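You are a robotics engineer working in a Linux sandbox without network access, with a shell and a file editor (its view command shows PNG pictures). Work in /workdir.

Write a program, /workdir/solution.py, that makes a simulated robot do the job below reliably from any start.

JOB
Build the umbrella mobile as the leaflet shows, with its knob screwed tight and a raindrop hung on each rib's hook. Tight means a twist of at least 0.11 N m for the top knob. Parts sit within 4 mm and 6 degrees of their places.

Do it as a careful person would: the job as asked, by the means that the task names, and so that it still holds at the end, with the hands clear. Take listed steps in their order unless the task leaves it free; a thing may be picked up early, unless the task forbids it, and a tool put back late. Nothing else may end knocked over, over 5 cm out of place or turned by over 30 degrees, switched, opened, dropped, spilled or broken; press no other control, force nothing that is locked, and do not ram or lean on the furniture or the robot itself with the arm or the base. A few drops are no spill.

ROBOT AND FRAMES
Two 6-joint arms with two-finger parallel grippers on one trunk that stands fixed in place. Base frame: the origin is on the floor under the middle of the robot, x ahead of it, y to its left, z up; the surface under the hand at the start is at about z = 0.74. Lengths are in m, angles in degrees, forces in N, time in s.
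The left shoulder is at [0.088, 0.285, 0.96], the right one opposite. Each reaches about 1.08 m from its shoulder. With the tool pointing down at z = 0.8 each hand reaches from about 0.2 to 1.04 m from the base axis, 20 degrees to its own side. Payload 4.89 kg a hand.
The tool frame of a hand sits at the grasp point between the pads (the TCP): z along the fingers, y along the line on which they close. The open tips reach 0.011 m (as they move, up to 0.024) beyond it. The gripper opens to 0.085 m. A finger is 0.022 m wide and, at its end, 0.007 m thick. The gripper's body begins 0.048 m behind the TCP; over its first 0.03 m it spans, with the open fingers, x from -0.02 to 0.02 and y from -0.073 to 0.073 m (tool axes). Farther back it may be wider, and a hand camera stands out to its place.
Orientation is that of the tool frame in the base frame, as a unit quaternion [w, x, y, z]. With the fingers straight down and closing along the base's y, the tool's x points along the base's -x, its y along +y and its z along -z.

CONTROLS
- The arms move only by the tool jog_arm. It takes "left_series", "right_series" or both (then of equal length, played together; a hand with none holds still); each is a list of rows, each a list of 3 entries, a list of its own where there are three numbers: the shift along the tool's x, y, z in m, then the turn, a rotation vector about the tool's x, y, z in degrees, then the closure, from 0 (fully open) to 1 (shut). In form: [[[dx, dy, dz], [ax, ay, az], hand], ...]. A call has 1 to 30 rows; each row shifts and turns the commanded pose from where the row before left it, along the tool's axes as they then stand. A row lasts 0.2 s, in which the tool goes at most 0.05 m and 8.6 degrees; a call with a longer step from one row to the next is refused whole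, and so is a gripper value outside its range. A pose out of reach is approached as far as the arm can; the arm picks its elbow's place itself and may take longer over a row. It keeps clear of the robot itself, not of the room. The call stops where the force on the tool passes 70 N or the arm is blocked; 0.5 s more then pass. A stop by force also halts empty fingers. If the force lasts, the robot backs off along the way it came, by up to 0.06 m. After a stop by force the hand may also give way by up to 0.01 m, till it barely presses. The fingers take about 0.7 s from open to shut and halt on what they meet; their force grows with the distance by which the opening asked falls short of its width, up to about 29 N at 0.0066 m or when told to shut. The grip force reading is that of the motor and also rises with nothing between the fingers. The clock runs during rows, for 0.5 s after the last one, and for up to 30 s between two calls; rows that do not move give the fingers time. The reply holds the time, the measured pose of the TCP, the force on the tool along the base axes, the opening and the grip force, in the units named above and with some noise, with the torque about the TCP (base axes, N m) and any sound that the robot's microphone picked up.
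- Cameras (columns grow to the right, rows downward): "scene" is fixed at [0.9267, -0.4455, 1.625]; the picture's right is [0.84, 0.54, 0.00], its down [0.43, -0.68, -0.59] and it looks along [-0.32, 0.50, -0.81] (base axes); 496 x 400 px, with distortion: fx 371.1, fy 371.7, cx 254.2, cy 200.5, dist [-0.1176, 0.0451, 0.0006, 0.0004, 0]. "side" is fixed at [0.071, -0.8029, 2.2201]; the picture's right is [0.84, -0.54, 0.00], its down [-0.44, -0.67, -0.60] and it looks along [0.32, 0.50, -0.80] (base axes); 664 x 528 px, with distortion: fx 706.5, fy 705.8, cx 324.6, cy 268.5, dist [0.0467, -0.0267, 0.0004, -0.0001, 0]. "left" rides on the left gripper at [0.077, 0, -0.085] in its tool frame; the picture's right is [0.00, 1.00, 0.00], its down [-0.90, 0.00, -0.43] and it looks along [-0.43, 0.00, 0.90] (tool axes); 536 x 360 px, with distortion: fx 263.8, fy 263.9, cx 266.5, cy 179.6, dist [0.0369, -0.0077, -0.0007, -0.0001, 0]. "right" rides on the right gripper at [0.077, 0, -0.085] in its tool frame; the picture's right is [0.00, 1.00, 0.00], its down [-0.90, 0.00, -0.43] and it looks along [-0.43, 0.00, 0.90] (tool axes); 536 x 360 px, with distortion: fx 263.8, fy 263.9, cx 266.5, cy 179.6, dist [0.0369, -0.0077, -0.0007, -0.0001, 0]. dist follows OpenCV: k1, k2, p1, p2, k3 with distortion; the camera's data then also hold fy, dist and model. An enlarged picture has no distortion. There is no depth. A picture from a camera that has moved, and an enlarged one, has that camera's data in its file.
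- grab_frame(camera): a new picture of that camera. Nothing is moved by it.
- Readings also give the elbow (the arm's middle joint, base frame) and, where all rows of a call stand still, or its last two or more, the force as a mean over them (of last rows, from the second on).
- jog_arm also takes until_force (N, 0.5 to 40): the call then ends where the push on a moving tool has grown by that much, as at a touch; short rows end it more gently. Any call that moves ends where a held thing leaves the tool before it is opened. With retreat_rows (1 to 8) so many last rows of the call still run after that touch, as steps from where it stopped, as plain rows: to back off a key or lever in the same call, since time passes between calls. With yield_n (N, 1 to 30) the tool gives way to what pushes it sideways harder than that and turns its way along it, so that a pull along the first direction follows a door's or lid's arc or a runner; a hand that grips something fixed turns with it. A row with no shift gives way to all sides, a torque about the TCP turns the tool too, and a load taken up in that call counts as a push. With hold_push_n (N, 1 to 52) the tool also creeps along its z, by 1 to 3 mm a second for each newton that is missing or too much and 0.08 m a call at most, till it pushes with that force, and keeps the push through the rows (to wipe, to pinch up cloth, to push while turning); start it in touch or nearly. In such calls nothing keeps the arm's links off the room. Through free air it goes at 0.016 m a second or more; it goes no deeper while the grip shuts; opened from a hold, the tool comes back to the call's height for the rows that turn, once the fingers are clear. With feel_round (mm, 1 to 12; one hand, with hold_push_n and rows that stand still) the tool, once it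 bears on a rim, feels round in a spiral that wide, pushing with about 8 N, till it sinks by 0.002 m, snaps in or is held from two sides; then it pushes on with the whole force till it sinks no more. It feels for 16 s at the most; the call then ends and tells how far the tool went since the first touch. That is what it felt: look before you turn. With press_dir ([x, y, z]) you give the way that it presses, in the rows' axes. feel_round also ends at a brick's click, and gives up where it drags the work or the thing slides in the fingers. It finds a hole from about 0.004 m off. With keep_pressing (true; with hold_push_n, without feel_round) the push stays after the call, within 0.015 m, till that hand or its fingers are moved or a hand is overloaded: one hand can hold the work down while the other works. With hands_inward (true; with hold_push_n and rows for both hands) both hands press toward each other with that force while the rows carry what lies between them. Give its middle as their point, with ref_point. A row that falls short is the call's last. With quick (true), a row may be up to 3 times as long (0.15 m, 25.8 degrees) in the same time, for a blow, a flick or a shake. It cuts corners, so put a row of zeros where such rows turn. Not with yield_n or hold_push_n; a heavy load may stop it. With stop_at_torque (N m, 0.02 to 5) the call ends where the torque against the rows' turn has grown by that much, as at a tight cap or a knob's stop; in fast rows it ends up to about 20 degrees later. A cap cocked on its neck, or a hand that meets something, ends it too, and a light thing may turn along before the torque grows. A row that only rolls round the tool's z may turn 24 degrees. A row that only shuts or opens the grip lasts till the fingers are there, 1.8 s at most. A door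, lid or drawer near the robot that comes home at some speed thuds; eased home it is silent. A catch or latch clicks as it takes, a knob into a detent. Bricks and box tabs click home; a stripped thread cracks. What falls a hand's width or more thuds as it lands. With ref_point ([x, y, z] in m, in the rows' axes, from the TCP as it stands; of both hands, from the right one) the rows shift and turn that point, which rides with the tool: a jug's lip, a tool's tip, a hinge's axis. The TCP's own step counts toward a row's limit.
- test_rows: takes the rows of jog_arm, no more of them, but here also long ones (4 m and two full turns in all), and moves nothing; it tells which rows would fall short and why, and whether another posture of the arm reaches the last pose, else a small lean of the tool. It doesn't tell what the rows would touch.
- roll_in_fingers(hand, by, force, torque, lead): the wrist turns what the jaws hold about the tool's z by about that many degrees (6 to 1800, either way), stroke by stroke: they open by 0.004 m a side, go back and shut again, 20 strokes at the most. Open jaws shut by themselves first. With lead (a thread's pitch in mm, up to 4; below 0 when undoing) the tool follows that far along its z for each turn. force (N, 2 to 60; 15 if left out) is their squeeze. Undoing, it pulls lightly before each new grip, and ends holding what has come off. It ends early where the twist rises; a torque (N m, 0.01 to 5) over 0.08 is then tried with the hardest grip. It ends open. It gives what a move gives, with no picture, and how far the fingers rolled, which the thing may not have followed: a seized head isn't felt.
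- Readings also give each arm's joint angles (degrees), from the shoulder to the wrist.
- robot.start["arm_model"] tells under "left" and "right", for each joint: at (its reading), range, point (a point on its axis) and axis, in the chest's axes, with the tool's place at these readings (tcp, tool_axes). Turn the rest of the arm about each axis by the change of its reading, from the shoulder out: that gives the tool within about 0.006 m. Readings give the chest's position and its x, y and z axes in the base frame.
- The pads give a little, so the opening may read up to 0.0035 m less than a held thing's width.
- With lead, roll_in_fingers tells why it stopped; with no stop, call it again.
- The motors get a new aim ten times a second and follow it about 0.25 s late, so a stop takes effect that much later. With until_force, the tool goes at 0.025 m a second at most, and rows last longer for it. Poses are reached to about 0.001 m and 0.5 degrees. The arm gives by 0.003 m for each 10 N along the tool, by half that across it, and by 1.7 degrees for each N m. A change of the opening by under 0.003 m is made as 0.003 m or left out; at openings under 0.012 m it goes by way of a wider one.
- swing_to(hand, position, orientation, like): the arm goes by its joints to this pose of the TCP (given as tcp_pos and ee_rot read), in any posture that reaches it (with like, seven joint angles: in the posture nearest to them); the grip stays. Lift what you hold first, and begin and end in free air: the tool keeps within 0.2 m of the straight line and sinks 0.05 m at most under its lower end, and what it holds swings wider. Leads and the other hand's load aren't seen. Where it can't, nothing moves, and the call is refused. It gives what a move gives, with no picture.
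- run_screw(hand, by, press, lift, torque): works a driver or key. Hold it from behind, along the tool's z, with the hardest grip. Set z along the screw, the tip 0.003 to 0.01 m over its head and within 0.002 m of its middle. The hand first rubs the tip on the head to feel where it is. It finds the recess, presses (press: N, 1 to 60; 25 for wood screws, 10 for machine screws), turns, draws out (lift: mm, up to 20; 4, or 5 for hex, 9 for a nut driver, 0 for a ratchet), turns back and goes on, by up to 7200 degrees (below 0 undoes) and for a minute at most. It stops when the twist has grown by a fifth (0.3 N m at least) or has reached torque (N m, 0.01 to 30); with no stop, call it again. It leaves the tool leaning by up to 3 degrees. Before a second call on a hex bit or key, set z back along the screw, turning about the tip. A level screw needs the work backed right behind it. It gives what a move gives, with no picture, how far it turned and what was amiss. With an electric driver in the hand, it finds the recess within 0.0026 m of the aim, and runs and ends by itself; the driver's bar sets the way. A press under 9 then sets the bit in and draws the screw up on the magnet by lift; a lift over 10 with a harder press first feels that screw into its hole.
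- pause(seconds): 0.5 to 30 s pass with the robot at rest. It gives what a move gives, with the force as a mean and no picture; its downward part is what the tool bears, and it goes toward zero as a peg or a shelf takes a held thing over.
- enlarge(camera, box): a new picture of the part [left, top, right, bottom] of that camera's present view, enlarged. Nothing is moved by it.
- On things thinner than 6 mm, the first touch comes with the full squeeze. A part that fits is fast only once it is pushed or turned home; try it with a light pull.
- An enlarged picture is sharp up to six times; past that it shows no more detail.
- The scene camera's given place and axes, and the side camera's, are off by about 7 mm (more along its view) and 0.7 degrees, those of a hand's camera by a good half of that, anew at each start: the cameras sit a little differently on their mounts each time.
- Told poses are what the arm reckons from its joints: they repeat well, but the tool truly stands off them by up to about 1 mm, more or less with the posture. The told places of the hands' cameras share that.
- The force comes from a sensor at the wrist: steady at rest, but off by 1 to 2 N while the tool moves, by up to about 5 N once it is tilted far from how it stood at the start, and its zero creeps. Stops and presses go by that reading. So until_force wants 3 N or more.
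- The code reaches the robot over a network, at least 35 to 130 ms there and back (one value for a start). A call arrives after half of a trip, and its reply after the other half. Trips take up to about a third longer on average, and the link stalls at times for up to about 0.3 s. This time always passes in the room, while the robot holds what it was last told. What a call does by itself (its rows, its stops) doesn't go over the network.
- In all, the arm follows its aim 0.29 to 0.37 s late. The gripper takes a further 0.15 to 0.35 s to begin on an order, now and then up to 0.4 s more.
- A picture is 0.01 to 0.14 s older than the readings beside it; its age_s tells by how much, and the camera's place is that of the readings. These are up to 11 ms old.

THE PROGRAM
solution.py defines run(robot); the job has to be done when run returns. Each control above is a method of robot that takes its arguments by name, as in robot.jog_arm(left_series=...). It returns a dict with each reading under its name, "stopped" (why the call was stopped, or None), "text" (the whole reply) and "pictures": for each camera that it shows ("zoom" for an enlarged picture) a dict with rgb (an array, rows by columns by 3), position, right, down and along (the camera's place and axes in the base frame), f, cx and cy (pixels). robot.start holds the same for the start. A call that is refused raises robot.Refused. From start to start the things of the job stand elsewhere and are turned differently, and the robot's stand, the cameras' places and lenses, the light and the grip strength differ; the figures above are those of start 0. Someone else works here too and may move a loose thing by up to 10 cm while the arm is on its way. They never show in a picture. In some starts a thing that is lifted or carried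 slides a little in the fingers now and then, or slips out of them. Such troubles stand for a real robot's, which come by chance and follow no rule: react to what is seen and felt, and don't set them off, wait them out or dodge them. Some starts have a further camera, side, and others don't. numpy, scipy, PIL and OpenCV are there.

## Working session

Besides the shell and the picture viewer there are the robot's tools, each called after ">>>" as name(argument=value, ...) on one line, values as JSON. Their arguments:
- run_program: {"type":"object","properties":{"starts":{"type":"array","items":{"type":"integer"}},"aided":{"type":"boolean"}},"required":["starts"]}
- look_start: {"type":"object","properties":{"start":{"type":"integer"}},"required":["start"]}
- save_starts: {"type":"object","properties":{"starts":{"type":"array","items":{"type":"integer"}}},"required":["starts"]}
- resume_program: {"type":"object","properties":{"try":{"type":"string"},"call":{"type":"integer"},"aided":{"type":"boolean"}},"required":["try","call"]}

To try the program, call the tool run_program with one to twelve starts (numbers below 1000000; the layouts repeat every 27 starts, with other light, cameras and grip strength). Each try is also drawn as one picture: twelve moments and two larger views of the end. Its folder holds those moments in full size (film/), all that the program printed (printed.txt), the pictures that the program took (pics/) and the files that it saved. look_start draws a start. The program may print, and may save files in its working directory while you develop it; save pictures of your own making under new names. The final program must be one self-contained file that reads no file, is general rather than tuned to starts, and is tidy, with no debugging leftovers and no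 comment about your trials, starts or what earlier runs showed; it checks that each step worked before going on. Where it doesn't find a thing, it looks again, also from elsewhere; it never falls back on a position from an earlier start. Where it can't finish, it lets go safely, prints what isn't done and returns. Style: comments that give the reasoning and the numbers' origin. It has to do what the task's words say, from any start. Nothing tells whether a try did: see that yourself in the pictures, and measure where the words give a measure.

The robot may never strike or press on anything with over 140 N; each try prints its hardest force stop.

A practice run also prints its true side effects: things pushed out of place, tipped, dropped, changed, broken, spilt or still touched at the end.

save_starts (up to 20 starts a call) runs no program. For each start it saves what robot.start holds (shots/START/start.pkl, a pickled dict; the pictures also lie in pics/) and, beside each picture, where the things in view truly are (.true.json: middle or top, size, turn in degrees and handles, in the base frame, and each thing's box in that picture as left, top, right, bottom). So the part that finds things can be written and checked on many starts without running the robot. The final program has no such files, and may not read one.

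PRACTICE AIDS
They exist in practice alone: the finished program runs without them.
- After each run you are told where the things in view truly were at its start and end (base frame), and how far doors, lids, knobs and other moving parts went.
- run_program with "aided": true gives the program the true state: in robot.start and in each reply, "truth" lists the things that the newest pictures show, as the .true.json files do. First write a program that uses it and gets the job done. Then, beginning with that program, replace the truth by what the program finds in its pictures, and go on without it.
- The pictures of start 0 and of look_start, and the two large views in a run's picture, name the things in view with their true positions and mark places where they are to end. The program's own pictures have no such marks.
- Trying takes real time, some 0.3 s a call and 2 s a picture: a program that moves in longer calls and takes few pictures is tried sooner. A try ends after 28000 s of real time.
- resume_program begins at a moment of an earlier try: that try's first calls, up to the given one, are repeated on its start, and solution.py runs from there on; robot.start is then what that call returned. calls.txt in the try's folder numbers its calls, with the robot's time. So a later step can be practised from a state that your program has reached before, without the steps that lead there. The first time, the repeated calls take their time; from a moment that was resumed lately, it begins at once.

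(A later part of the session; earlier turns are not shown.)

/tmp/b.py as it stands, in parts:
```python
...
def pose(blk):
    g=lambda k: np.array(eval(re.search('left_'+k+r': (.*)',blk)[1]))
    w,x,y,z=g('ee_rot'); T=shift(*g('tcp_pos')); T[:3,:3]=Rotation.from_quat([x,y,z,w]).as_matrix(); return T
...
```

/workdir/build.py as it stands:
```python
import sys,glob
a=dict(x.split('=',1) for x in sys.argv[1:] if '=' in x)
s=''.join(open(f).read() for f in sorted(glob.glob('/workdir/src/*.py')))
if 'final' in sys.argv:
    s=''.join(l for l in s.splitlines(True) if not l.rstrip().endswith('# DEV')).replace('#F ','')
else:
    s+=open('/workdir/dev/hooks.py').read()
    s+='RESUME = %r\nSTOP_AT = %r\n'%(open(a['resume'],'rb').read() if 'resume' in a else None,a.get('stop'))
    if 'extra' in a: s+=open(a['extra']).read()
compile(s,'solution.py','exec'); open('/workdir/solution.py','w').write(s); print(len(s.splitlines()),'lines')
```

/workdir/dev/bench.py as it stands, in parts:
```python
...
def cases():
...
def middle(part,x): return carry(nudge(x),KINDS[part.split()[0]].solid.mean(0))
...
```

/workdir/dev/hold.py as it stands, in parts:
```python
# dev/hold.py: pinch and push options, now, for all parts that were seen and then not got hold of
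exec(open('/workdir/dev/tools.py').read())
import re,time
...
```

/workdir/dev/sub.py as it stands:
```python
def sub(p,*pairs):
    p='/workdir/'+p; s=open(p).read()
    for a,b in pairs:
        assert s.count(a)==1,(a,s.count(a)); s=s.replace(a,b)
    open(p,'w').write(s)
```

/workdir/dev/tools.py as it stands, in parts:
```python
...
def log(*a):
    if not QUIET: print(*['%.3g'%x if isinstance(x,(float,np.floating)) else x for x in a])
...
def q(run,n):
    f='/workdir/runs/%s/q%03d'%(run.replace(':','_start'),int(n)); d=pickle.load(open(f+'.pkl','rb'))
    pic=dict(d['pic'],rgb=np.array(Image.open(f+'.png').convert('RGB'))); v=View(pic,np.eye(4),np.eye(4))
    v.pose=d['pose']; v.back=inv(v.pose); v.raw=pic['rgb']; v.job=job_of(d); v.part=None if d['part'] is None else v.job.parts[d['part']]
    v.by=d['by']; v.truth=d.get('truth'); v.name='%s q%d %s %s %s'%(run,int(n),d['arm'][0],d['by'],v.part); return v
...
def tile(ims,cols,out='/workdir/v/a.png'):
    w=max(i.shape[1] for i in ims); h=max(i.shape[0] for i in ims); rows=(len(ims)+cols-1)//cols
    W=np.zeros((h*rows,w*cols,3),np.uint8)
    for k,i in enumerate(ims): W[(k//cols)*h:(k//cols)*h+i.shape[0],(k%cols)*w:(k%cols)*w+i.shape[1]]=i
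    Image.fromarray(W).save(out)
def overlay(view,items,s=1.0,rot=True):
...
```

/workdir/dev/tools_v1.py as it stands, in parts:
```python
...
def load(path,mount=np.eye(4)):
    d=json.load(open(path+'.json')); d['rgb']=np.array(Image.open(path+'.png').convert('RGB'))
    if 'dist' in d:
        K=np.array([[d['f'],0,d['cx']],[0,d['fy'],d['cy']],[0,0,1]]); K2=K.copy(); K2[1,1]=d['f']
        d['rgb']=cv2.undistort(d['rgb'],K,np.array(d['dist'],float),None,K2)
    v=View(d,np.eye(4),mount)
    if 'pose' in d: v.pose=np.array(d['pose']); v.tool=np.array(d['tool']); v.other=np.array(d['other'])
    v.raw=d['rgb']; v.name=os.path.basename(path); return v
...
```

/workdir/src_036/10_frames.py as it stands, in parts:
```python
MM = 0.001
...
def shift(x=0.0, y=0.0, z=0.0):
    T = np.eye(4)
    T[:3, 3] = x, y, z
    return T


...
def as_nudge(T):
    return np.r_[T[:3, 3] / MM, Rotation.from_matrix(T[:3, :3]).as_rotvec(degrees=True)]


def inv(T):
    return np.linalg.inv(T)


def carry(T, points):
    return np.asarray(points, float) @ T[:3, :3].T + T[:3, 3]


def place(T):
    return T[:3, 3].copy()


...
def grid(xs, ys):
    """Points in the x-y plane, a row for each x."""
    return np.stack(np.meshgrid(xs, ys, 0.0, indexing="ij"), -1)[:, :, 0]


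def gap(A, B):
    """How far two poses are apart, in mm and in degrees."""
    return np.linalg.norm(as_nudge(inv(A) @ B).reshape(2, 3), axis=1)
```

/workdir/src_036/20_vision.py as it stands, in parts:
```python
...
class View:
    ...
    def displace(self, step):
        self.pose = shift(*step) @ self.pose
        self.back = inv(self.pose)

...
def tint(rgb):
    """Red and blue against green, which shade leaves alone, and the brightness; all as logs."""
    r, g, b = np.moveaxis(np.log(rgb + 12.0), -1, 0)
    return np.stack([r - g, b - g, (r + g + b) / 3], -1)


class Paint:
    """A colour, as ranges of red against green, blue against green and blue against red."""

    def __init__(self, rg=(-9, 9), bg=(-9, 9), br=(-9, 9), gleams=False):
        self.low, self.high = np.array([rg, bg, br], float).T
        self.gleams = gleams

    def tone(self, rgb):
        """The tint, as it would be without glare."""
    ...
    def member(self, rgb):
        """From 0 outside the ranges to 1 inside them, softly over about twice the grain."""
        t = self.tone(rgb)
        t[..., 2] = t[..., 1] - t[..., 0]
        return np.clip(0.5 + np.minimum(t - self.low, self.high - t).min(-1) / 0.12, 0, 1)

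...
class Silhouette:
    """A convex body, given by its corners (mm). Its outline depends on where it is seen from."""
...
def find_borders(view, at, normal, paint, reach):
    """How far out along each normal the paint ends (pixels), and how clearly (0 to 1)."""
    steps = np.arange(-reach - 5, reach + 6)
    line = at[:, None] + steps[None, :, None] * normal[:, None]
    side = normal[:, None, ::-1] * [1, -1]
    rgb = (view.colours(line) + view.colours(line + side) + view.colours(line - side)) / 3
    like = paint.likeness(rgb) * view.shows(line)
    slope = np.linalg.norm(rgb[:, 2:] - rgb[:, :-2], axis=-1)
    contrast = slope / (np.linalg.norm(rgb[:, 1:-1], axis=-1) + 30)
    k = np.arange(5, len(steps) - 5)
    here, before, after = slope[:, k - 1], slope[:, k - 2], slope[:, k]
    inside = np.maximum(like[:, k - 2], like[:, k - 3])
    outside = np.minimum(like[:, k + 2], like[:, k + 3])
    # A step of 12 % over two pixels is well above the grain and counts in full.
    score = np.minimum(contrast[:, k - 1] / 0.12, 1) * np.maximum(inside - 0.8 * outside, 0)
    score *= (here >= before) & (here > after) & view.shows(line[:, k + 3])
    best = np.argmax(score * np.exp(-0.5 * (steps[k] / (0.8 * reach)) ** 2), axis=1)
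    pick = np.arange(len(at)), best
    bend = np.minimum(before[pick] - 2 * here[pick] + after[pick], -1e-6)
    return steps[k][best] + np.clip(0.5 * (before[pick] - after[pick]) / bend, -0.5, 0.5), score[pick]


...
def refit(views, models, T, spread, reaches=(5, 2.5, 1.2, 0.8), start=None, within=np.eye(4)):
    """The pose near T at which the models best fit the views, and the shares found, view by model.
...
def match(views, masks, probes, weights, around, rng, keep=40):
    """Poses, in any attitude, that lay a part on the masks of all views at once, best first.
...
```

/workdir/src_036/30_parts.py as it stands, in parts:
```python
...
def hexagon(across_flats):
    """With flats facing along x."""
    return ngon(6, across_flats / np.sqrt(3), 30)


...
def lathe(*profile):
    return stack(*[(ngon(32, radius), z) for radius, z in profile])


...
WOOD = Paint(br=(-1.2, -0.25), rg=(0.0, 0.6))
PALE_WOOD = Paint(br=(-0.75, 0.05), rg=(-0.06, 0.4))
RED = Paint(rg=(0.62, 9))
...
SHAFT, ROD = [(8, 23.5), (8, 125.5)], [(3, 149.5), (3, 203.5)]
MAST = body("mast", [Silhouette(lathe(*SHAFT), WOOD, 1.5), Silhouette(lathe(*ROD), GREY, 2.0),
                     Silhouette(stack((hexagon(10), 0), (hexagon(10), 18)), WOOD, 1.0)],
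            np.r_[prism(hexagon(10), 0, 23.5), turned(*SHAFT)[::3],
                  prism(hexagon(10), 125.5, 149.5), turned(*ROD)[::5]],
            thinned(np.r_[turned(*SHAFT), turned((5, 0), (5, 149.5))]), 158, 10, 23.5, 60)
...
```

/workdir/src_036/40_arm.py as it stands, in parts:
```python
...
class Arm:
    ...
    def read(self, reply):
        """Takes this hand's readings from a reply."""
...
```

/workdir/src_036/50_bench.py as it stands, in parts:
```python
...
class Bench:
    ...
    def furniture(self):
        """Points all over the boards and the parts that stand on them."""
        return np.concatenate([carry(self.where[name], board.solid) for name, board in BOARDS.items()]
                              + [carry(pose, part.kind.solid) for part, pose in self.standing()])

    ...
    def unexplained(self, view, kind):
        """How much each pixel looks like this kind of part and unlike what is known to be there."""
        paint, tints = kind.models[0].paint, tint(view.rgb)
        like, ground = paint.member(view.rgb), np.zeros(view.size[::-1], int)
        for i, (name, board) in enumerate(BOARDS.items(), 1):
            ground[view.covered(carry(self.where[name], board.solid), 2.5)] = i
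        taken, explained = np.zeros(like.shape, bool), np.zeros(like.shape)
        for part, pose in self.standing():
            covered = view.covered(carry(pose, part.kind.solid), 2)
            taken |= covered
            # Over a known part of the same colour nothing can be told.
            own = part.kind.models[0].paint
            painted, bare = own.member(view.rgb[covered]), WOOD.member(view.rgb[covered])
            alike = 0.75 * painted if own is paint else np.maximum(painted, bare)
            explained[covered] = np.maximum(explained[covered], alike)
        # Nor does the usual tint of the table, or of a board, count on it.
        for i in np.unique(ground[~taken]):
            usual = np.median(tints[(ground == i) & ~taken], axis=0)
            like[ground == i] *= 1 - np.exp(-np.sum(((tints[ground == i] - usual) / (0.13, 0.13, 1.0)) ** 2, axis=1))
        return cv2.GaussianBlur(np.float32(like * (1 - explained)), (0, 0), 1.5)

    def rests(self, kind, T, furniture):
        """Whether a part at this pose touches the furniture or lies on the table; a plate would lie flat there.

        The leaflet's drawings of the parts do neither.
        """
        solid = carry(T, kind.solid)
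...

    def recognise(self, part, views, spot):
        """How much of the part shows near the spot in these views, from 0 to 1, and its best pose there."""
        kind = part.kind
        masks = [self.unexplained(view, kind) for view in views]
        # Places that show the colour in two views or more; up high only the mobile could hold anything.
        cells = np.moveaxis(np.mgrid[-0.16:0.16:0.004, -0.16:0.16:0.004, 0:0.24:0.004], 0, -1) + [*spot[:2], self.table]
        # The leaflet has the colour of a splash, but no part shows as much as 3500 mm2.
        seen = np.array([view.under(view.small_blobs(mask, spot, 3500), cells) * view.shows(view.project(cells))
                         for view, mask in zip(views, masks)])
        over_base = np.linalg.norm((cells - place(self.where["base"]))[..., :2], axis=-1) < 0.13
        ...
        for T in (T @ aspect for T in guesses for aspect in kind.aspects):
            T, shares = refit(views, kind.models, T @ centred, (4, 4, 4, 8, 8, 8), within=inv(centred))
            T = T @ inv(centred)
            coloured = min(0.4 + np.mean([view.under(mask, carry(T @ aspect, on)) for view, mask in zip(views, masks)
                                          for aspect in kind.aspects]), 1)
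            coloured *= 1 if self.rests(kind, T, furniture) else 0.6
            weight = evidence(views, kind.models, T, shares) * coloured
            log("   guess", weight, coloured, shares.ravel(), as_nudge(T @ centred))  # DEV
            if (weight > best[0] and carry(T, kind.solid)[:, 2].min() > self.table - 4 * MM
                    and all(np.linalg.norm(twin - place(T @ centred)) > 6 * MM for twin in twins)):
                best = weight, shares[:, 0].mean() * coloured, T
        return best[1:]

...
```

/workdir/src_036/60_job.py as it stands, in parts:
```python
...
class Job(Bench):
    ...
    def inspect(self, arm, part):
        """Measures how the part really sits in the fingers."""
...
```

View /workdir/v/a.png

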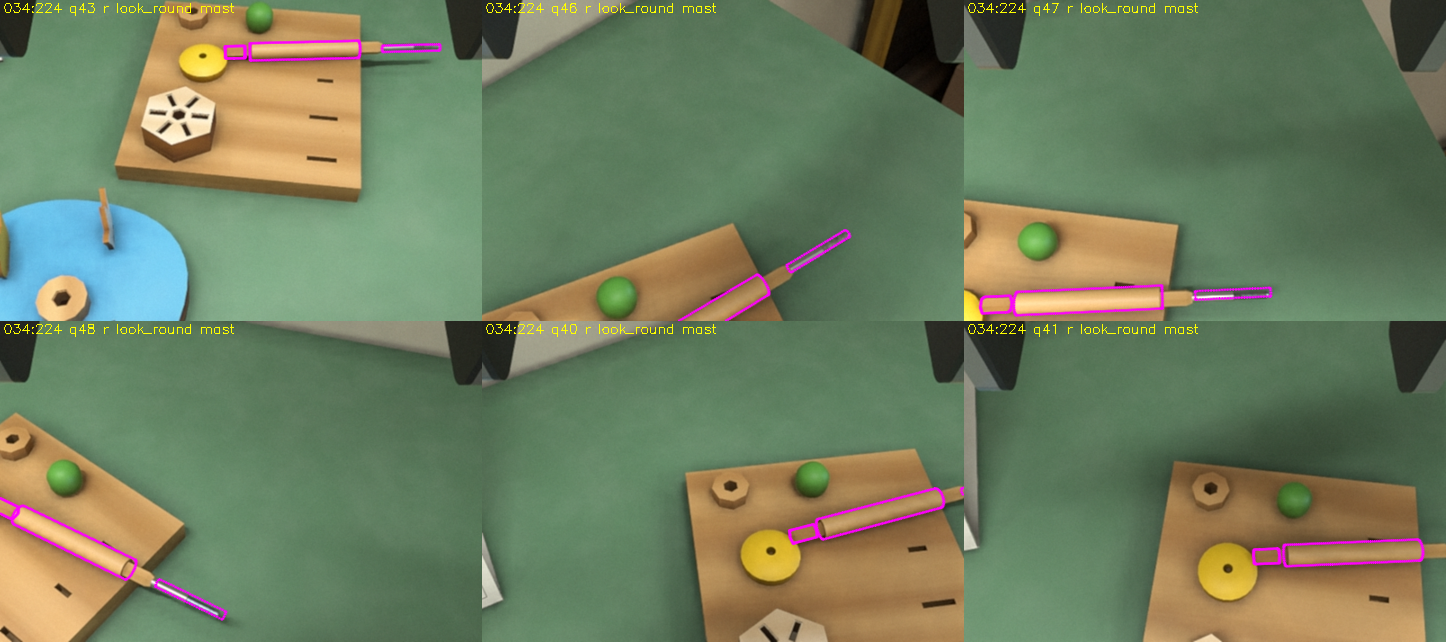

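```bash
cd /workdir; cat > /tmp/e1.py <<'E'
exec(open('/workdir/dev/sub.py').read())
sub('src/20_vision.py',
("def __init__(self, rg=(-9, 9), bg=(-9, 9), br=(-9, 9), gleams=False):","def __init__(self, rg=(-9, 9), bg=(-9, 9), br=(-9, 9), gleams=False, blends=False):"),
("        self.gleams = gleams\n","        self.gleams = gleams\n        self.blends = blends    # whether it may lie on its own colour, and show by its shading alone\n"),
("np.maximum(inside - 0.8 * outside, 0)","np.maximum(inside - (0.4 if paint.blends else 0.8) * outside, 0)"))
sub('src/30_parts.py',
("PALE_WOOD = ","MAST_WOOD = Paint(br=(-1.2, -0.25), rg=(0.0, 0.6), blends=True)\nPALE_WOOD = "),
("Silhouette(lathe(*SHAFT), WOOD, 1.5)","Silhouette(lathe(*SHAFT), MAST_WOOD, 1.5)"),
("(hexagon(10), 18)), WOOD, 1.0)","(hexagon(10), 18)), MAST_WOOD, 1.0)"))
E
python3 /tmp/e1.py; cat > /tmp/m3.py <<'E'
exec(open('/workdir/dev/tools.py').read())
QUIET=True
T=np.load('/tmp/T224.npy')
ims=[]
for ks in ((40,41,42),(43,44,45),(46,47,48),(55,56,57)):
    views=[q('034:224',k) for k in ks]
    c=shift(*MAST.solid.mean(0))
    U,s=refit(views,MAST.models,T@c,(4,4,4,8,8,8),within=inv(c)); print(s.ravel(),gap(U,T@c))
    for v in views:
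        L=tint(v.rgb)[...,2].astype(np.float32); r=int(4*MM*v.f/0.45)
        g=cv2.morphologyEx(L,cv2.MORPH_GRADIENT,cv2.getStructuringElement(cv2.MORPH_ELLIPSE,(2*r+1,2*r+1)))
        g2=cv2.morphologyEx(L,cv2.MORPH_TOPHAT,cv2.getStructuringElement(cv2.MORPH_ELLIPSE,(5*r+1,5*r+1)))
        if len(ims)<18:
          ims+=[v.raw[::-1,::-1]]+[np.uint8(np.repeat(np.clip(x/k,0,1)[::-1,::-1,None],3,2)*255*WOOD.member(v.rgb)[::-1,::-1,None]) for x,k in ((g,0.3),(g2,0.2))]
tile([cv2.resize(i,None,fx=0.6,fy=0.6) for i in ims],6)
E
python3 /tmp/m3.py
```

```text
[0.66 0.   0.66 0.81 0.   0.65 0.69 0.   0.75] [1.   4.95]
[0.51 0.62 0.31 0.02 0.   0.76 0.38 0.   0.56] [1.92 1.38]
[0.36 0.59 0.   0.38 0.38 0.7  0.22 0.19 0.39] [ 1.49 15.  ]
[0.49 0.69 0.38 0.49 0.62 0.   0.7  0.64 0.54] [1.93 4.43]
```

View /workdir/v/a.png

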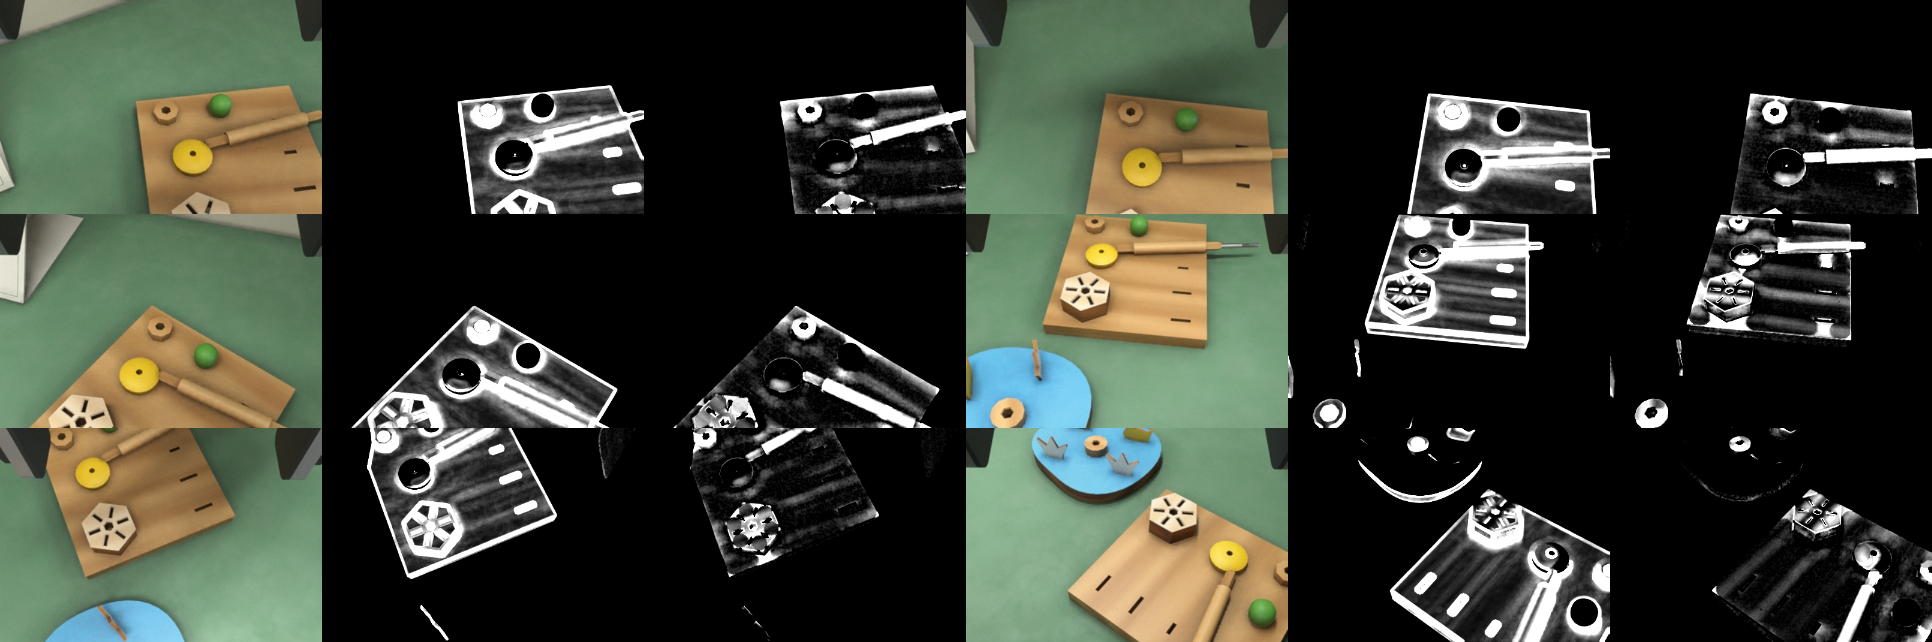

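```bash
cd /workdir; cat > /tmp/e2.py <<'E'
exec(open('/workdir/dev/sub.py').read())
sub('src/50_bench.py',
("""        # Nor does the usual tint of the table, or of a board, count on it.
        for i in np.unique(ground[~taken]):
            usual = np.median(tints[(ground == i) & ~taken], axis=0)
            like[ground == i] *= 1 - np.exp(-np.sum(((tints[ground == i] - usual) / (0.13, 0.13, 1.0)) ** 2, axis=1))
        return cv2.GaussianBlur(np.float32(like * (1 - explained)), (0, 0), 1.5)
""","""        # Nor does the usual tint of the table, or of a board, count on it.
        unusual = np.ones(like.shape)
        for i in np.unique(ground[~taken]):
            usual = np.median(tints[(ground == i) & ~taken], axis=0)
            unusual[ground == i] -= np.exp(-np.sum(((tints[ground == i] - usual) / (0.13, 0.13, 1.0)) ** 2, axis=1))
        # The mast shows on wood as a stripe under 20 mm wide, lighter by a fifth than the shade on its flanks.
        if paint.blends:
            scale = view.f * view.pose[2, 2] / (self.table - view.pose[2, 3])
            unusual = np.clip(ndimage.white_tophat(tints[..., 2], int(0.02 * scale)) / 0.2, unusual, 1)
        return cv2.GaussianBlur(np.float32(like * unusual * (1 - explained)), (0, 0), 1.5)
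"""))
E
python3 /tmp/e2.py; cat > /tmp/mb.py <<'E'
exec(open('/workdir/dev/bench.py').read().split("if __name__")[0])
QUIET=True; cv2.setNumThreads(1)
C=[c for c in cases() if c[2]=='mast']
T=np.load('/tmp/T224.npy')
D=[]
for c in C:
    if c[0]=='034:224':
        if c[1]<=123: D.append((c[0],c[1],c[2],c[3],as_nudge(T),c[5],c[6]))
    else:
        D.append(c); D.append((c[0],c[6],c[2],middle(c[2],c[4]),c[4],-1,c[6]))
R=Pool(2).map(one,D)
for c,r in zip(D,R): print(c[0],c[1],c[3],'old %.2f'%c[5],r and 'new %.2f off %.1f'%r)
E
time OMP_NUM_THREADS=1 python3 /tmp/mb.py
```

```text
021:82 50 [ 0.74 -0.01  0.77] old 0.74 new 0.76 off 2.0
021:82 53 [ 0.82 -0.01  0.76] old -1.00 new 0.77 off 1.6
027:137 41 [ 0.78 -0.05  0.77] old 0.82 new 0.82 off 0.9
027:137 44 [ 0.77 -0.05  0.77] old -1.00 new 0.90 off 0.1
027:146 49 [0.7  0.01 0.77] old 0.79 new 0.74 off 2.8
027:146 52 [ 0.76 -0.08  0.75] old -1.00 new 0.65 off 0.1
027:147 50 [ 0.79 -0.14  0.77] old 0.89 new 0.92 off 1.0
027:147 53 [ 0.8  -0.17  0.84] old -1.00 new 0.86 off 1.0
029:164 73 [0.76 0.01 0.77] old 0.73 new 0.76 off 0.4
029:164 76 [0.71 0.06 0.77] old -1.00 new 0.77 off 0.1
029:166 49 [0.68 0.   0.77] old 0.72 new 0.73 off 2.5
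029:166 52 [0.73 0.11 0.75] old -1.00 new 0.67 off 0.1
034:219 52 [ 0.67 -0.22  0.77] old 0.69 new 0.80 off 2.0
034:219 55 [ 0.67 -0.22  0.84] old -1.00 new 0.75 off 4.1
034:224 42 [ 0.97 -0.15  0.77] old 0.00 new 0.48 off 6.5
034:224 45 [ 0.77 -0.15  0.77] old 0.00 new 0.38 off 4.3
034:224 48 [ 0.97 -0.35  0.77] old 0.00 new 0.00 off 999.0
034:224 51 [0.97 0.05 0.77] old 0.45 new 0.00 off 999.0
034:224 57 [ 0.77 -0.35  0.77] old 0.00 new 0.51 off 3.1
034:224 60 [0.77 0.05 0.77] old 0.00 new 0.00 off 999.0
034:224 63 [ 0.57 -0.15  0.77] old 0.00 new 0.00 off 999.0
034:224 66 [ 0.97 -0.55  0.77] old 0.00 new 0.00 off 999.0
034:224 69 [0.97 0.25 0.77] old 0.19 new 0.21 off 498.6
034:224 75 [ 0.57 -0.35  0.77] old 0.00 new 0.00 off 999.0
034:224 78 [0.57 0.05 0.77] old 0.00 new 0.00 off 999.0
034:224 81 [ 0.77 -0.55  0.77] old 0.00 new 0.00 off 999.0
034:224 84 [0.77 0.25 0.77] old 0.00 new 0.00 off 999.0
034:224 87 [ 0.57 -0.55  0.77] old 0.00 new 0.00 off 999.0
034:224 90 [0.57 0.25 0.77] old 0.00 new 0.39 off 573.4
034:224 93 [ 0.37 -0.15  0.77] old 0.00 new 0.00 off 999.0
034:224 96 [0.97 0.45 0.77] old 0.35 new 0.39 off 623.2
034:224 102 [ 0.37 -0.35  0.77] old 0.00 new 0.00 off 999.0
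034:224 105 [0.37 0.05 0.77] old 0.00 new 0.00 off 999.0
034:224 108 [0.77 0.45 0.77] old 0.44 new 0.00 off 999.0
034:224 114 [ 0.37 -0.55  0.77] old 0.00 new 0.00 off 999.0
034:224 117 [0.37 0.25 0.77] old 0.00 new 0.00 off 999.0
034:224 120 [0.57 0.45 0.77] old 0.00 new 0.57 off 724.2
034:224 123 [0.37 0.45 0.77] old 0.00 new 0.00 off 999.0
034:226 63 [0.71 0.06 0.77] old 0.72 new 0.75 off 2.2
034:226 66 [0.82 0.08 0.75] old -1.00 new 0.69 off 0.1
034:228 65 [0.67 0.02 0.77] old 0.37 new 0.42 off 1.9
034:228 68 [0.72 0.09 0.78] old -1.00 new 0.71 off 0.2
034:228 74 [0.72 0.09 0.77] old 0.60 new 0.60 off 1.9
034:228 77 [0.72 0.09 0.78] old -1.00 new 0.64 off 5.7
034:228 83 [0.72 0.09 0.77] old 0.76 new 0.78 off 0.7
034:228 86 [0.72 0.1  0.78] old -1.00 new 0.75 off 0.0
034:228 92 [0.72 0.1  0.77] old 0.77 new 0.79 off 1.0
034:228 95 [0.72 0.1  0.78] old -1.00 new 0.77 off 0.1
real	2m58.732s
user	5m30.263s
sys	0m2.257s
```

```bash
cd /workdir; cat > /tmp/m4.py <<'E'
exec(open('/workdir/dev/tools.py').read())
QUIET=True; ims=[]
for n,spot in ((90,(0.57,0.25)),(120,(0.57,0.45)),(96,(0.97,0.45)),(42,(0.97,-0.15))):
    views=[q('034:224',k) for k in (n-2,n-1,n)]; job=views[-1].job; part=job.parts[4]
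    merit,T=job.recognise(part,views,np.array([*spot,0.77]))
    print(n,merit,carry(T,[(0,0,0),(0,0,0.2)]), carry(inv(job.where['rack'])@T,[(0,0,0.0235),(0,0,0.1255)])*1000)
    ims+=[overlay(v,[(T,m) for m in MAST.models],0.6) for v in views]
tile(ims,6)
E
OMP_NUM_THREADS=1 python3 /tmp/m4.py
```

```text
90 0.388235294117647 [[0.61 0.35 0.74]
 [0.71 0.18 0.75]] [[ -45.68 -103.42   -1.05]
 [  56.23 -103.86    3.22]]
120 0.5725490196078431 [[0.61 0.4  0.75]
 [0.79 0.5  0.75]] [[-106.69  -54.16   -0.67]
 [-106.59   47.84   -0.67]]
96 0.3941176470588235 [[1.06 0.33 0.74]
 [0.93 0.37 0.89]] [[163.64 267.56  13.51]
 [111.26 218.99  86.32]]
42 0.4823529411764706 [[ 0.89 -0.17  0.77]
 [ 0.86 -0.37  0.75]] [[ 542.64 -137.78   19.47]
 [ 619.71 -204.01   10.62]]
```

View /workdir/v/a.png

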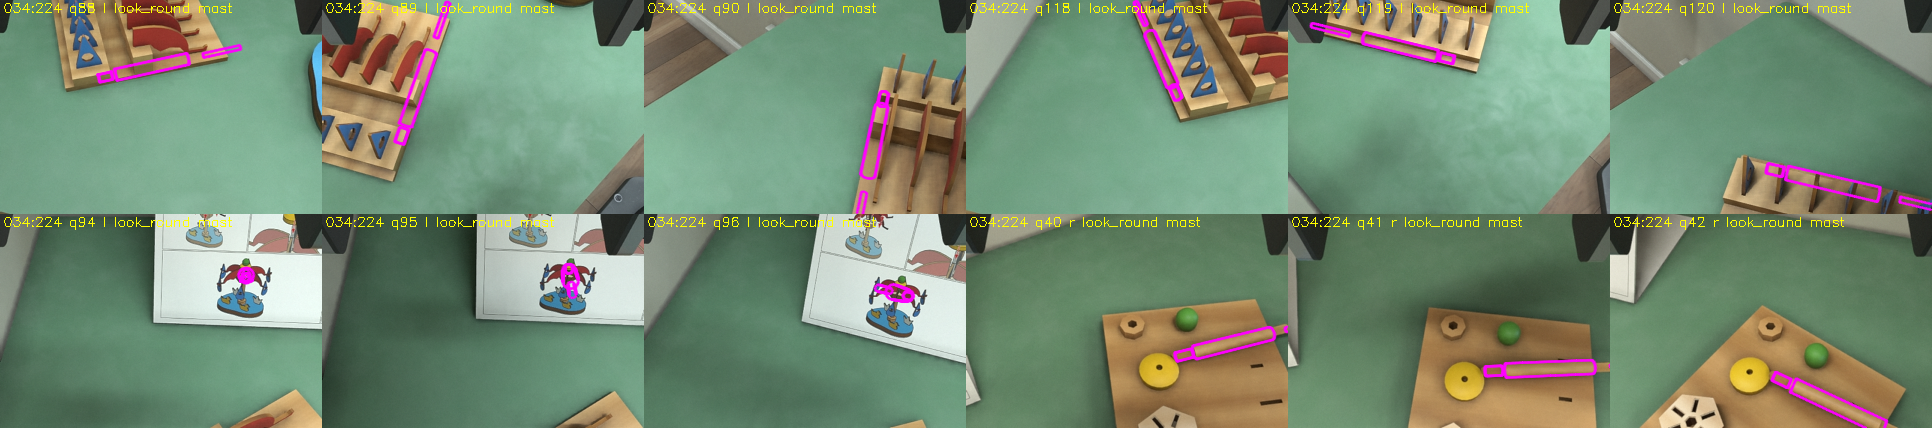

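```bash
cd /workdir; cat > /tmp/e3.py <<'E'
exec(open('/workdir/dev/sub.py').read())
sub('src/50_bench.py',
('''    def recognise(self, part, views, spot):
''','''    def sunk(self, kind, T, furniture):
        """Whether a part at this pose reaches into the table, or the mast into a board, whose edges look like it."""
        core = carry(T, grid([0], [0])[0] + np.outer(np.arange(30, 125, 5), (0, 0, MM)))
        space = np.minimum(*[furniture.query(core + (0, 0, up * MM))[0] for up in (0, 8)])
        return carry(T, kind.solid)[:, 2].min() < self.table - 4 * MM or kind is MAST and np.median(space) < 3 * MM

    def recognise(self, part, views, spot):
'''.replace("grid([0], [0])[0] + ","")),
("""            if (weight > best[0] and carry(T, kind.solid)[:, 2].min() > self.table - 4 * MM
""","""            if (weight > best[0] and not self.sunk(kind, T, furniture)
"""))
E
python3 /tmp/e3.py; time OMP_NUM_THREADS=1 python3 /tmp/mb.py | grep -v "new 0.00"
```

```text
021:82 50 [ 0.74 -0.01  0.77] old 0.74 new 0.76 off 2.0
021:82 53 [ 0.82 -0.01  0.76] old -1.00 new 0.77 off 1.6
027:137 41 [ 0.78 -0.05  0.77] old 0.82 new 0.82 off 0.9
027:137 44 [ 0.77 -0.05  0.77] old -1.00 new 0.90 off 0.1
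027:146 49 [0.7  0.01 0.77] old 0.79 new 0.74 off 2.8
027:146 52 [ 0.76 -0.08  0.75] old -1.00 new 0.65 off 0.1
027:147 50 [ 0.79 -0.14  0.77] old 0.89 new 0.92 off 1.0
027:147 53 [ 0.8  -0.17  0.84] old -1.00 new 0.86 off 1.0
029:164 73 [0.76 0.01 0.77] old 0.73 new 0.76 off 0.4
029:164 76 [0.71 0.06 0.77] old -1.00 new 0.77 off 0.1
029:166 49 [0.68 0.   0.77] old 0.72 new 0.73 off 2.5
029:166 52 [0.73 0.11 0.75] old -1.00 new 0.67 off 0.1
034:219 52 [ 0.67 -0.22  0.77] old 0.69 new 0.80 off 2.0
034:219 55 [ 0.67 -0.22  0.84] old -1.00 new 0.75 off 4.1
034:224 42 [ 0.97 -0.15  0.77] old 0.00 new 0.48 off 6.5
034:224 45 [ 0.77 -0.15  0.77] old 0.00 new 0.38 off 4.3
034:224 57 [ 0.77 -0.35  0.77] old 0.00 new 0.51 off 3.1
034:224 69 [0.97 0.25 0.77] old 0.19 new 0.21 off 498.6
034:224 96 [0.97 0.45 0.77] old 0.35 new 0.39 off 623.2
034:226 63 [0.71 0.06 0.77] old 0.72 new 0.75 off 2.2
034:226 66 [0.82 0.08 0.75] old -1.00 new 0.69 off 0.1
034:228 65 [0.67 0.02 0.77] old 0.37 new 0.42 off 1.9
034:228 68 [0.72 0.09 0.78] old -1.00 new 0.71 off 0.2
034:228 74 [0.72 0.09 0.77] old 0.60 new 0.60 off 1.9
034:228 77 [0.72 0.09 0.78] old -1.00 new 0.64 off 5.7
034:228 83 [0.72 0.09 0.77] old 0.76 new 0.78 off 0.7
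034:228 86 [0.72 0.1  0.78] old -1.00 new 0.75 off 0.0
034:228 92 [0.72 0.1  0.77] old 0.77 new 0.79 off 1.0
034:228 95 [0.72 0.1  0.78] old -1.00 new 0.77 off 0.1
real	3m20.837s
user	6m10.949s
sys	0m2.964s
```

```bash
cd /workdir; sed -n 262,356p src/60_job.py
```

```text
        self.watch(watcher, arm.aim[2, 3])
        points = carry(arm.pose @ part.pose, part.kind.solid)
        view = watcher.look(points, 30)
        view.displace(-arm.bias)
        if not by_faces:
            return [view, arm.look(points, 15)]
        # The arms agree to a millimetre or two only. A pad that shows clearly before a plate tells by how much.
        near_pad = pad(np.sign(carry(inv(arm.pose), place(view.pose))[1]), part.kind.models[0].paint)
        seen, share = refit([view], [near_pad], arm.pose, (1, 0, 1, 0, 0, 0), (3, 1.5, 0.8))
        log("pad", as_nudge(inv(arm.pose) @ seen), share)  # DEV
        if share.min() > 0.2:
            arm.bias = arm.bias + place(seen) - place(arm.pose)
            view.displace(place(arm.pose) - place(seen))
        return [view]

    def inspect(self, arm, part):
        """Measures how the part really sits in the fingers."""
        kind = part.kind
        by_faces = kind.flat and abs(part.pose[1, 1]) > 0.7
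        views = self.present(arm, part, by_faces)
        tool = arm.pose @ at(z=15)          # the middle of the pads
        play = np.array(part.play) * (1, 0, 1, 0, 1, 0) if by_faces else np.maximum(part.play, (0, 0.3, 0, 0.5, 0, 0))

        def best_of(starts):
            # A part that was gathered up may also be the other way up than it seemed where it lay.
            fits = []
            for within in (at(z=-15) @ part.pose @ aspect for aspect in kind.aspects[:2 if part.play[3] else 1]):
                for start in starts:
                    new, shares = refit(views, kind.models, tool, play, (6, 3, 1.5, 0.8), start, within)
                    # The first is what is expected, and gives way only to a clearly better fit.
                    weight = evidence(views, kind.models, new @ within, shares + 0.05 * (not fits))
                    fits.append((weight, new @ within, shares))
            return max(fits, key=lambda fit: fit[0])[1:]

        # A part that slides does so between the pads: mostly downward, and it may swing as it goes.
        new, shares = best_of([(0, 0, z, 0, 0, 0) for z in (0, 6, 12)])
        if shares.max() < 0.45:
            starts = [(x, 0, z, 0, pitch, 0)
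                      for x in (0, -8, 8) for z in range(-6, 25, 6) for pitch in range(-30, 31, 15)]
            if by_faces:
                # A plate may hang by a mere corner, so it is also sought all over the plane between the pads.
                plane, face = arm.pose @ part.pose @ turn(x=90), kind.models[0].faces[0]
                patch = face.paint, 0, face.points[:, ::2] / MM
                found = search(views[0], [patch], plane, 0.09, 0.001, range(-120, 121, 8))
                starts += [as_nudge(inv(tool) @ T @ inv(plane) @ tool) for T in found]
            new, shares = best_of(starts)
        log("inspect", part, as_nudge(inv(tool) @ new @ inv(at(z=-15) @ part.pose)), shares.ravel())  # DEV
        if shares.max() < 0.2:
            self.put_down(arm)
            raise Trouble(f"the {part} cannot be made out in the fingers")
        part.pose = inv(arm.pose) @ new

    def hand_over(self, giver, part):
        """Passes the part to the other hand, in a grip that is nearer to the one it is built in from."""
        taker, kind, held = self.other(giver), part.kind, part.pose
        middle, options = carry(held, kind.solid.mean(0)), []
        for cost, grip, width in sorted(passes(kind, inv(held), giver.width), key=lambda option: option[0])[:60]:
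            # The tools form a V, each leaning toward its own shoulder, in the clear before the robot.
            z = (held @ grip)[:3, 2]
            vee = framed(middle, giver.side * (z - (0, 0, 1)), -(z + (0, 0, 1)))
            cost += self.cost_to_go(taker, part, grip, width)
            for swing in (0, -25, 25):
                T = upright([0.5, 0, self.high + 0.02], swing) @ inv(vee)
                poses = (giver, T), (taker, T @ held @ grip), (taker, T @ held @ grip @ at(z=-90))
                if all(arm.reaches(pose) and abs(arm.roll(pose)) < 160 for arm, pose in poses):
                    options.append((cost + abs(swing) / 25 + self.rng.uniform(0, 0.5 * self.attempt), T, grip, width))
        if not options:
            self.put_down(giver)
            raise Trouble(f"the other hand cannot get at the {part}")
        cost, T, grip, width = min(options, key=lambda option: option[0])
        log("pass", part, len(options), cost, width, as_nudge(grip), giver.roll(T), taker.roll(T @ held @ grip))  # DEV
        taker.set_fingers(opening_for(width), now=False)
        self.park(taker)
        giver.travel(T, self.high)
        pose = giver.pose @ held
        taker.travel(pose @ grip @ at(z=-90), self.high)
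        taker.exit = [-0.09 * (pose @ grip)[:3, 2]]
        taker.trim(pose @ grip @ at(z=-50))
        if taker.feel(pose @ grip, 4) or not self.take(taker, part, pose, width, (4, 1, 3, 3, 6, 3)):
            raise Trouble(f"the other hand missed the {part}")
        giver.load = None
        giver.set_fingers(giver.width + 10)
        giver.move(giver.aim @ at(z=-90), stride=15)
        taker.exit = None
        self.park(giver)

    def put_down(self, arm, lean=LEVEL):
        """Lays what the hand holds on the emptiest piece of the table, to be sought and gripped anew."""
        self.park(self.other(arm))
        furniture, part = self.furniture(), arm.load
        # The table is sure to be there as far as the things on it reach toward the robot, and a little farther.
        spots = np.mgrid[-0.03:0.25:0.02, -0.05:0.46:0.02].reshape(2, -1).T * (1, arm.side) + (furniture[:, 0].min(), 0)
        # 12 cm of room are enough; beyond that, a place away from the table's edges is better.
        space = np.minimum(cdist(spots, furniture[::20, :2]).min(1), 0.12) + 0.1 * (spots[:, 0] - np.abs(spots[:, 1]))
        held = DOWN @ lean
```

```bash
cd /workdir; grep -n "mast" runs/033_start191/log.txt | head -20; cat dev/hooks.py | head -90
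```

```text
56:c144 p34 t289 == checkpoint mast stored
58:c151 p35 t302 gripped mast 10 10 [ 0.12 -0.15  0.06]
60:c156 p37 t309 inspect mast [-1.25  0.79 -3.26  0.28 -0.    0.  ] [0.79 0.11 0.62 0.76 0.23 0.58]
62:c163 p38 t321 felt mast 6 [0. 0. 0. 0. 0. 0.] True [0.54 0.3  2.26] [0.5 0.2 1.2]
63:c164 p38 t323 felt mast 12 [0. 0. 0. 0. 0. 0.] True [0.45 0.26 1.76] [0.3 0.3 0.7]
64:c168 p39 t328 confirm mast left [0.62 0.2 ] [[0.76]] 1


# ---- dev hooks ----
import json, pickle, traceback, time
from PIL import Image
np.set_printoptions(precision=2, suppress=True, linewidth=200)
_S = dict(n=0, calls=0, t=0.0, job=None, part=None)
def P(T): return '[%.4f %.4f %.4f yaw %.2f]' % (*place(T), yaw_of(T))
def log(*a):
    s = ' '.join('%.3g' % x if isinstance(x, (float, np.floating)) else str(x).replace('\n', '') for x in a)
    with open('log.txt', 'a') as f: f.write('c%d p%d t%.0f %s\n' % (_S['calls'], _S['n'], _S['t'], s))
class _Robot:
    def __init__(s, r):
        s._r = r; s.start = r.start; s.Refused = r.Refused
        if RESUME:
            s.start = dict(pictures={k: dict(f=1, cx=1, cy=1, rgb=np.zeros((2, 2, 3))) for k in ('left', 'right')})
            for k in ('left', 'right'): s.start.update({k + '_ee_rot': [0, 0, 1, 0], k + '_tcp_pos': [0, 0, 0], k + '_force': [0, 0, 0], k + '_grip_width': 0})
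    def __getattr__(s, name):
        f = getattr(s._r, name)
        def call(**k):
            r = f(**k); _S['calls'] += 1; _S['t'] = r.get('time', _S['t']); _S['last'] = r
            with open('replies.txt', 'a') as o: o.write('c%d %s %s\n%s\n' % (_S['calls'], name, {a: b for a, b in k.items() if 'series' not in a}, r['text']))
            if r.get('stopped') and 'until_force' not in k: log('STOPPED', name, r['stopped'])
            if 'heard' in r['text']: log('HEARD', r['text'][r['text'].index('heard'):][:60])
            return r
        return call
def _plain(o): return {k: v for k, v in vars(o).items() if k not in ('robot', 'left', 'right', 'arms', 'parts', 'load', 'rng')}
def _state(job):
    return dict(job=_plain(job), left=_plain(job.left), right=_plain(job.right), S={k: _S[k] for k in ('n', 'calls', 't')},
                counts=[(p.jams, p.misses) for p in job.parts], parts=[(p.state, p.pose, p.play) for p in job.parts], part=job.parts.index(_S['part']) if _S['part'] else None,
                loads=[job.parts.index(a.load) if a.load else None for a in job.arms])
_look = Arm.look
def look(self, *a, **k):
    v = _look(self, *a, **k); pic = _S['last']['pictures']['zoom']; _S['n'] += 1
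    name = 'q%03d' % _S['n']
    Image.fromarray(np.asarray(pic['rgb']).astype(np.uint8)).save(name + '.png')
    d = _state(_S['job']); d.update(pic={k: x for k, x in pic.items() if k != 'rgb'}, pose=v.pose, arm=self.name, truth=_S['last'].get('truth'),
                                    by=[f.name for f in traceback.extract_stack() if f.name[0] != '<'][-2])
    pickle.dump(d, open(name + '.pkl', 'wb'))
    return v
Arm.look = look
def checkpoint(job, part):
    _S['part'] = part
    pickle.dump(_state(job), open('state_%d.pkl' % _S['calls'], 'wb')); log('== checkpoint', part, part.state)
    if str(part) == STOP_AT: raise SystemExit
def _load(job, d):
    vars(job).update(d['job']); vars(job.left).update(d['left']); vars(job.right).update(d['right'])
    for p, (state, pose, play) in zip(job.parts, d['parts']): p.state, p.pose, p.play = state, pose, play
    for p, c in zip(job.parts, d.get('counts', [])): p.jams, p.misses = c
    for a, i in zip(job.arms, d['loads']): a.load = None if i is None else job.parts[i]
def restore(job):
    _S['job'] = job
    if RESUME:
        d = pickle.loads(RESUME); _load(job, d); _S.update(d['S'])
_run = run
def run(robot):
    try: _run(_Robot(robot))
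    except SystemExit: pass
    except Exception: log('CRASH', traceback.format_exc()); print(''.join(traceback.format_exc().splitlines(True)[-5:]))
    log('END cpu', time.process_time())
```

```bash
cd /workdir; cat > /tmp/m5.py <<'E'
exec(open('/workdir/dev/tools.py').read())
import re
QUIET=True
for f in sorted(glob.glob('/workdir/runs/03[34]_*/log.txt')):
    run=f.split('/')[-2].replace('_start',':')
    for l in open(f):
        m=re.match(r'c\d+ p(\d+) t\d+ inspect mast',l)
        if not m: continue
        n=int(m.group(1)); views=[q(run,n-1),q(run,n)]; job=views[1].job; part=job.parts[4]
        arm=job.left if job.left.load else job.right
        views[0].displace(-arm.bias); out=[]
        for b in (False,True):
            MAST_WOOD.blends=b; job.present=lambda *a: views; job.put_down=lambda *a: None; old=part.pose
            try: job.inspect(arm,part)
            except Trouble: pass
            out.append(part.pose); part.pose=old
        print(run,n,np.round((place(out[1])-place(out[0]))*1000,2))
E
OMP_NUM_THREADS=1 python3 /tmp/m5.py
```

```text
033:191 37 [-0.03 -0.02  4.27]
033:192 50 [ 0.   -0.    0.04]
033:193 36 [-0.   -0.02 -0.01]
033:194 36 [ 0.05 -0.    0.16]
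033:195 37 [ 0.05 -0.    1.82]
033:196 37 [-0.14  0.01  1.45]
033:197 37 [ 0.03 -0.01 -0.05]
033:198 36 [-0.04 -0.   -0.06]
033:199 36 [-0.08  0.    0.26]
033:200 36 [ 0.08 -0.02 -0.24]
033:201 39 [-0.  0.  0.]
033:202 37 [ 0.01 -0.01 -2.85]
034:216 36 [-0.  0.  0.]
034:217 66 [ 0.07 -0.   -0.53]
034:218 47 [-0.01 -0.   -0.05]
034:219 58 [ 0.02 -0.   -0.03]
034:220 36 [-0.04 -0.    0.46]
034:222 37 [-0.04  0.   -0.03]
034:225 56 [ 0.   -0.    0.15]
034:226 68 [-0.05  0.01  0.01]
034:226 70 [ 0.06 -0.03 -1.62]
034:227 36 [0.05 0.   0.07]
034:228 55 [-0.04  0.    0.07]
034:228 58 [-0.02  0.02 -0.97]
034:228 97 [-0.02 -0.    0.  ]
034:228 99 [-0.03  0.   -0.02]
034:229 55 [ 0.08 -0.01 -0.02]
```

```bash
cd /workdir; for s in 191 195 196 202 193 197 198; do echo $s; grep -h "inspect mast\|felt mast" runs/033_start$s/log.txt | cut -c1-110; done
```

```text
191
c156 p37 t309 inspect mast [-1.25  0.79 -3.26  0.28 -0.    0.  ] [0.79 0.11 0.62 0.76 0.23 0.58]
c163 p38 t321 felt mast 6 [0. 0. 0. 0. 0. 0.] True [0.54 0.3  2.26] [0.5 0.2 1.2]
c164 p38 t323 felt mast 12 [0. 0. 0. 0. 0. 0.] True [0.45 0.26 1.76] [0.3 0.3 0.7]
195
c166 p37 t320 inspect mast [ 1.   -0.46 -1.21  0.13 -0.5   0.  ] [0.73 0.06 0.51 0.73 0.38 0.42]
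c173 p38 t333 felt mast 6 [0. 0. 0. 0. 0. 0.] True [ 0.86 -0.08  0.21] [0.9 0.4 1.6]
196
c161 p37 t308 inspect mast [-1.34  1.33 -2.1   0.19 -0.16  0.  ] [0.77 0.05 0.72 0.74 0.22 0.59]
c166 p38 t318 felt mast 6 [0. 0. 0. 0. 0. 0.] True [-0.43  0.57  1.09] [ 0.3 -0.5  0.8]
202
c155 p37 t327 inspect mast [-0.05 -0.36  0.46  0.05 -0.01  0.  ] [0.84 0.02 0.27 0.78 0.41 0.32]
c161 p38 t339 felt mast 6 [0. 0. 0. 0. 0. 0.] True [ 0.52 -0.27 -1.36] [0.2 1.4 1.2]
193
c182 p36 t357 inspect mast [ 0.78  0.62 -3.31  0.21 -0.12  0.  ] [0.85 0.03 0.79 0.78 0.28 0.42]
c189 p37 t369 felt mast 6 [0. 0. 0. 0. 0. 0.] True [ 0.32 -0.45  2.52] [ 1.2 -0.8  0.5]
c190 p37 t371 felt mast 12 [0. 0. 0. 0. 0. 0.] True [-0.9  -0.07  2.32] [1.  0.1 0.5]
197
c175 p37 t327 inspect mast [-0.07  1.19 -3.24  0.53 -0.3   0.  ] [0.74 0.09 0.31 0.82 0.34 0.68]
c182 p38 t340 felt mast 6 [0. 0. 0. 0. 0. 0.] True [-0.93 -0.14  2.34] [0.4 0.  1. ]
c183 p38 t341 felt mast 12 [0. 0. 0. 0. 0. 0.] True [-1.41 -0.05  2.23] [0.7 0.4 1.6]
198
c151 p36 t287 inspect mast [ 0.7  -0.75 -0.52  0.08  0.13  0.  ] [0.81 0.05 0.41 0.78 0.38 0.45]
c158 p37 t300 felt mast 6 [0. 0. 0. 0. 0. 0.] True [-0.74 -0.41  0.52] [0.2 0.2 0.9]
```

```bash
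cd /workdir; python3 build.py final; wc -l solution.py; awk 'length>120{print FILENAME": "FNR}' solution.py; grep -n "DEV\|log(\|checkpoint\|restore\|#F" solution.py; grep -n -i "start [0-9]\|trial\|run [0-9]\|earlier run" solution.py; python3 - <<'E'
import ast,re,collections
src=open('/workdir/solution.py').read(); t=ast.parse(src)
defs=[n.name for n in ast.walk(t) if isinstance(n,(ast.FunctionDef,ast.ClassDef))]
for n in t.body:
    if isinstance(n,ast.Assign):
        defs+=[x.id for a in n.targets for x in ast.walk(a) if isinstance(x,ast.Name)]
    if isinstance(n,(ast.Import,ast.ImportFrom)): defs+=[a.asname or a.name for a in n.names]
print([d for d in defs if len(re.findall(r'\b'+d+r'\b',src))<2])
# unused locals / args
for f in ast.walk(t):
    if isinstance(f,ast.FunctionDef):
        st={x.id for x in ast.walk(f) if isinstance(x,ast.Name) and isinstance(x.ctx,ast.Store)}|{a.arg for a in f.args.args}
        ld={x.id for x in ast.walk(f) if isinstance(x,ast.Name) and isinstance(x.ctx,ast.Load)}
        u=st-ld-{'_','self'}
        if u: print(f.name,u)
import builtins
allst={x.id for x in ast.walk(t) if isinstance(x,ast.Name) and isinstance(x.ctx,ast.Store)}|set(defs)|{a.arg for x in ast.walk(t) if isinstance(x,ast.arguments) for a in x.args+x.kwonlyargs+([x.vararg] if x.vararg else [])+([x.kwarg] if x.kwarg else [])}|set(dir(builtins))
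print({x.id for x in ast.walk(t) if isinstance(x,ast.Name)}-allst)
E
```

```text
2125 lines
2125 solution.py
180:    r, g, b = np.moveaxis(np.log(rgb + 12.0), -1, 0)
['__str__']
seen_from {'eye'}
{'trouble'}
```

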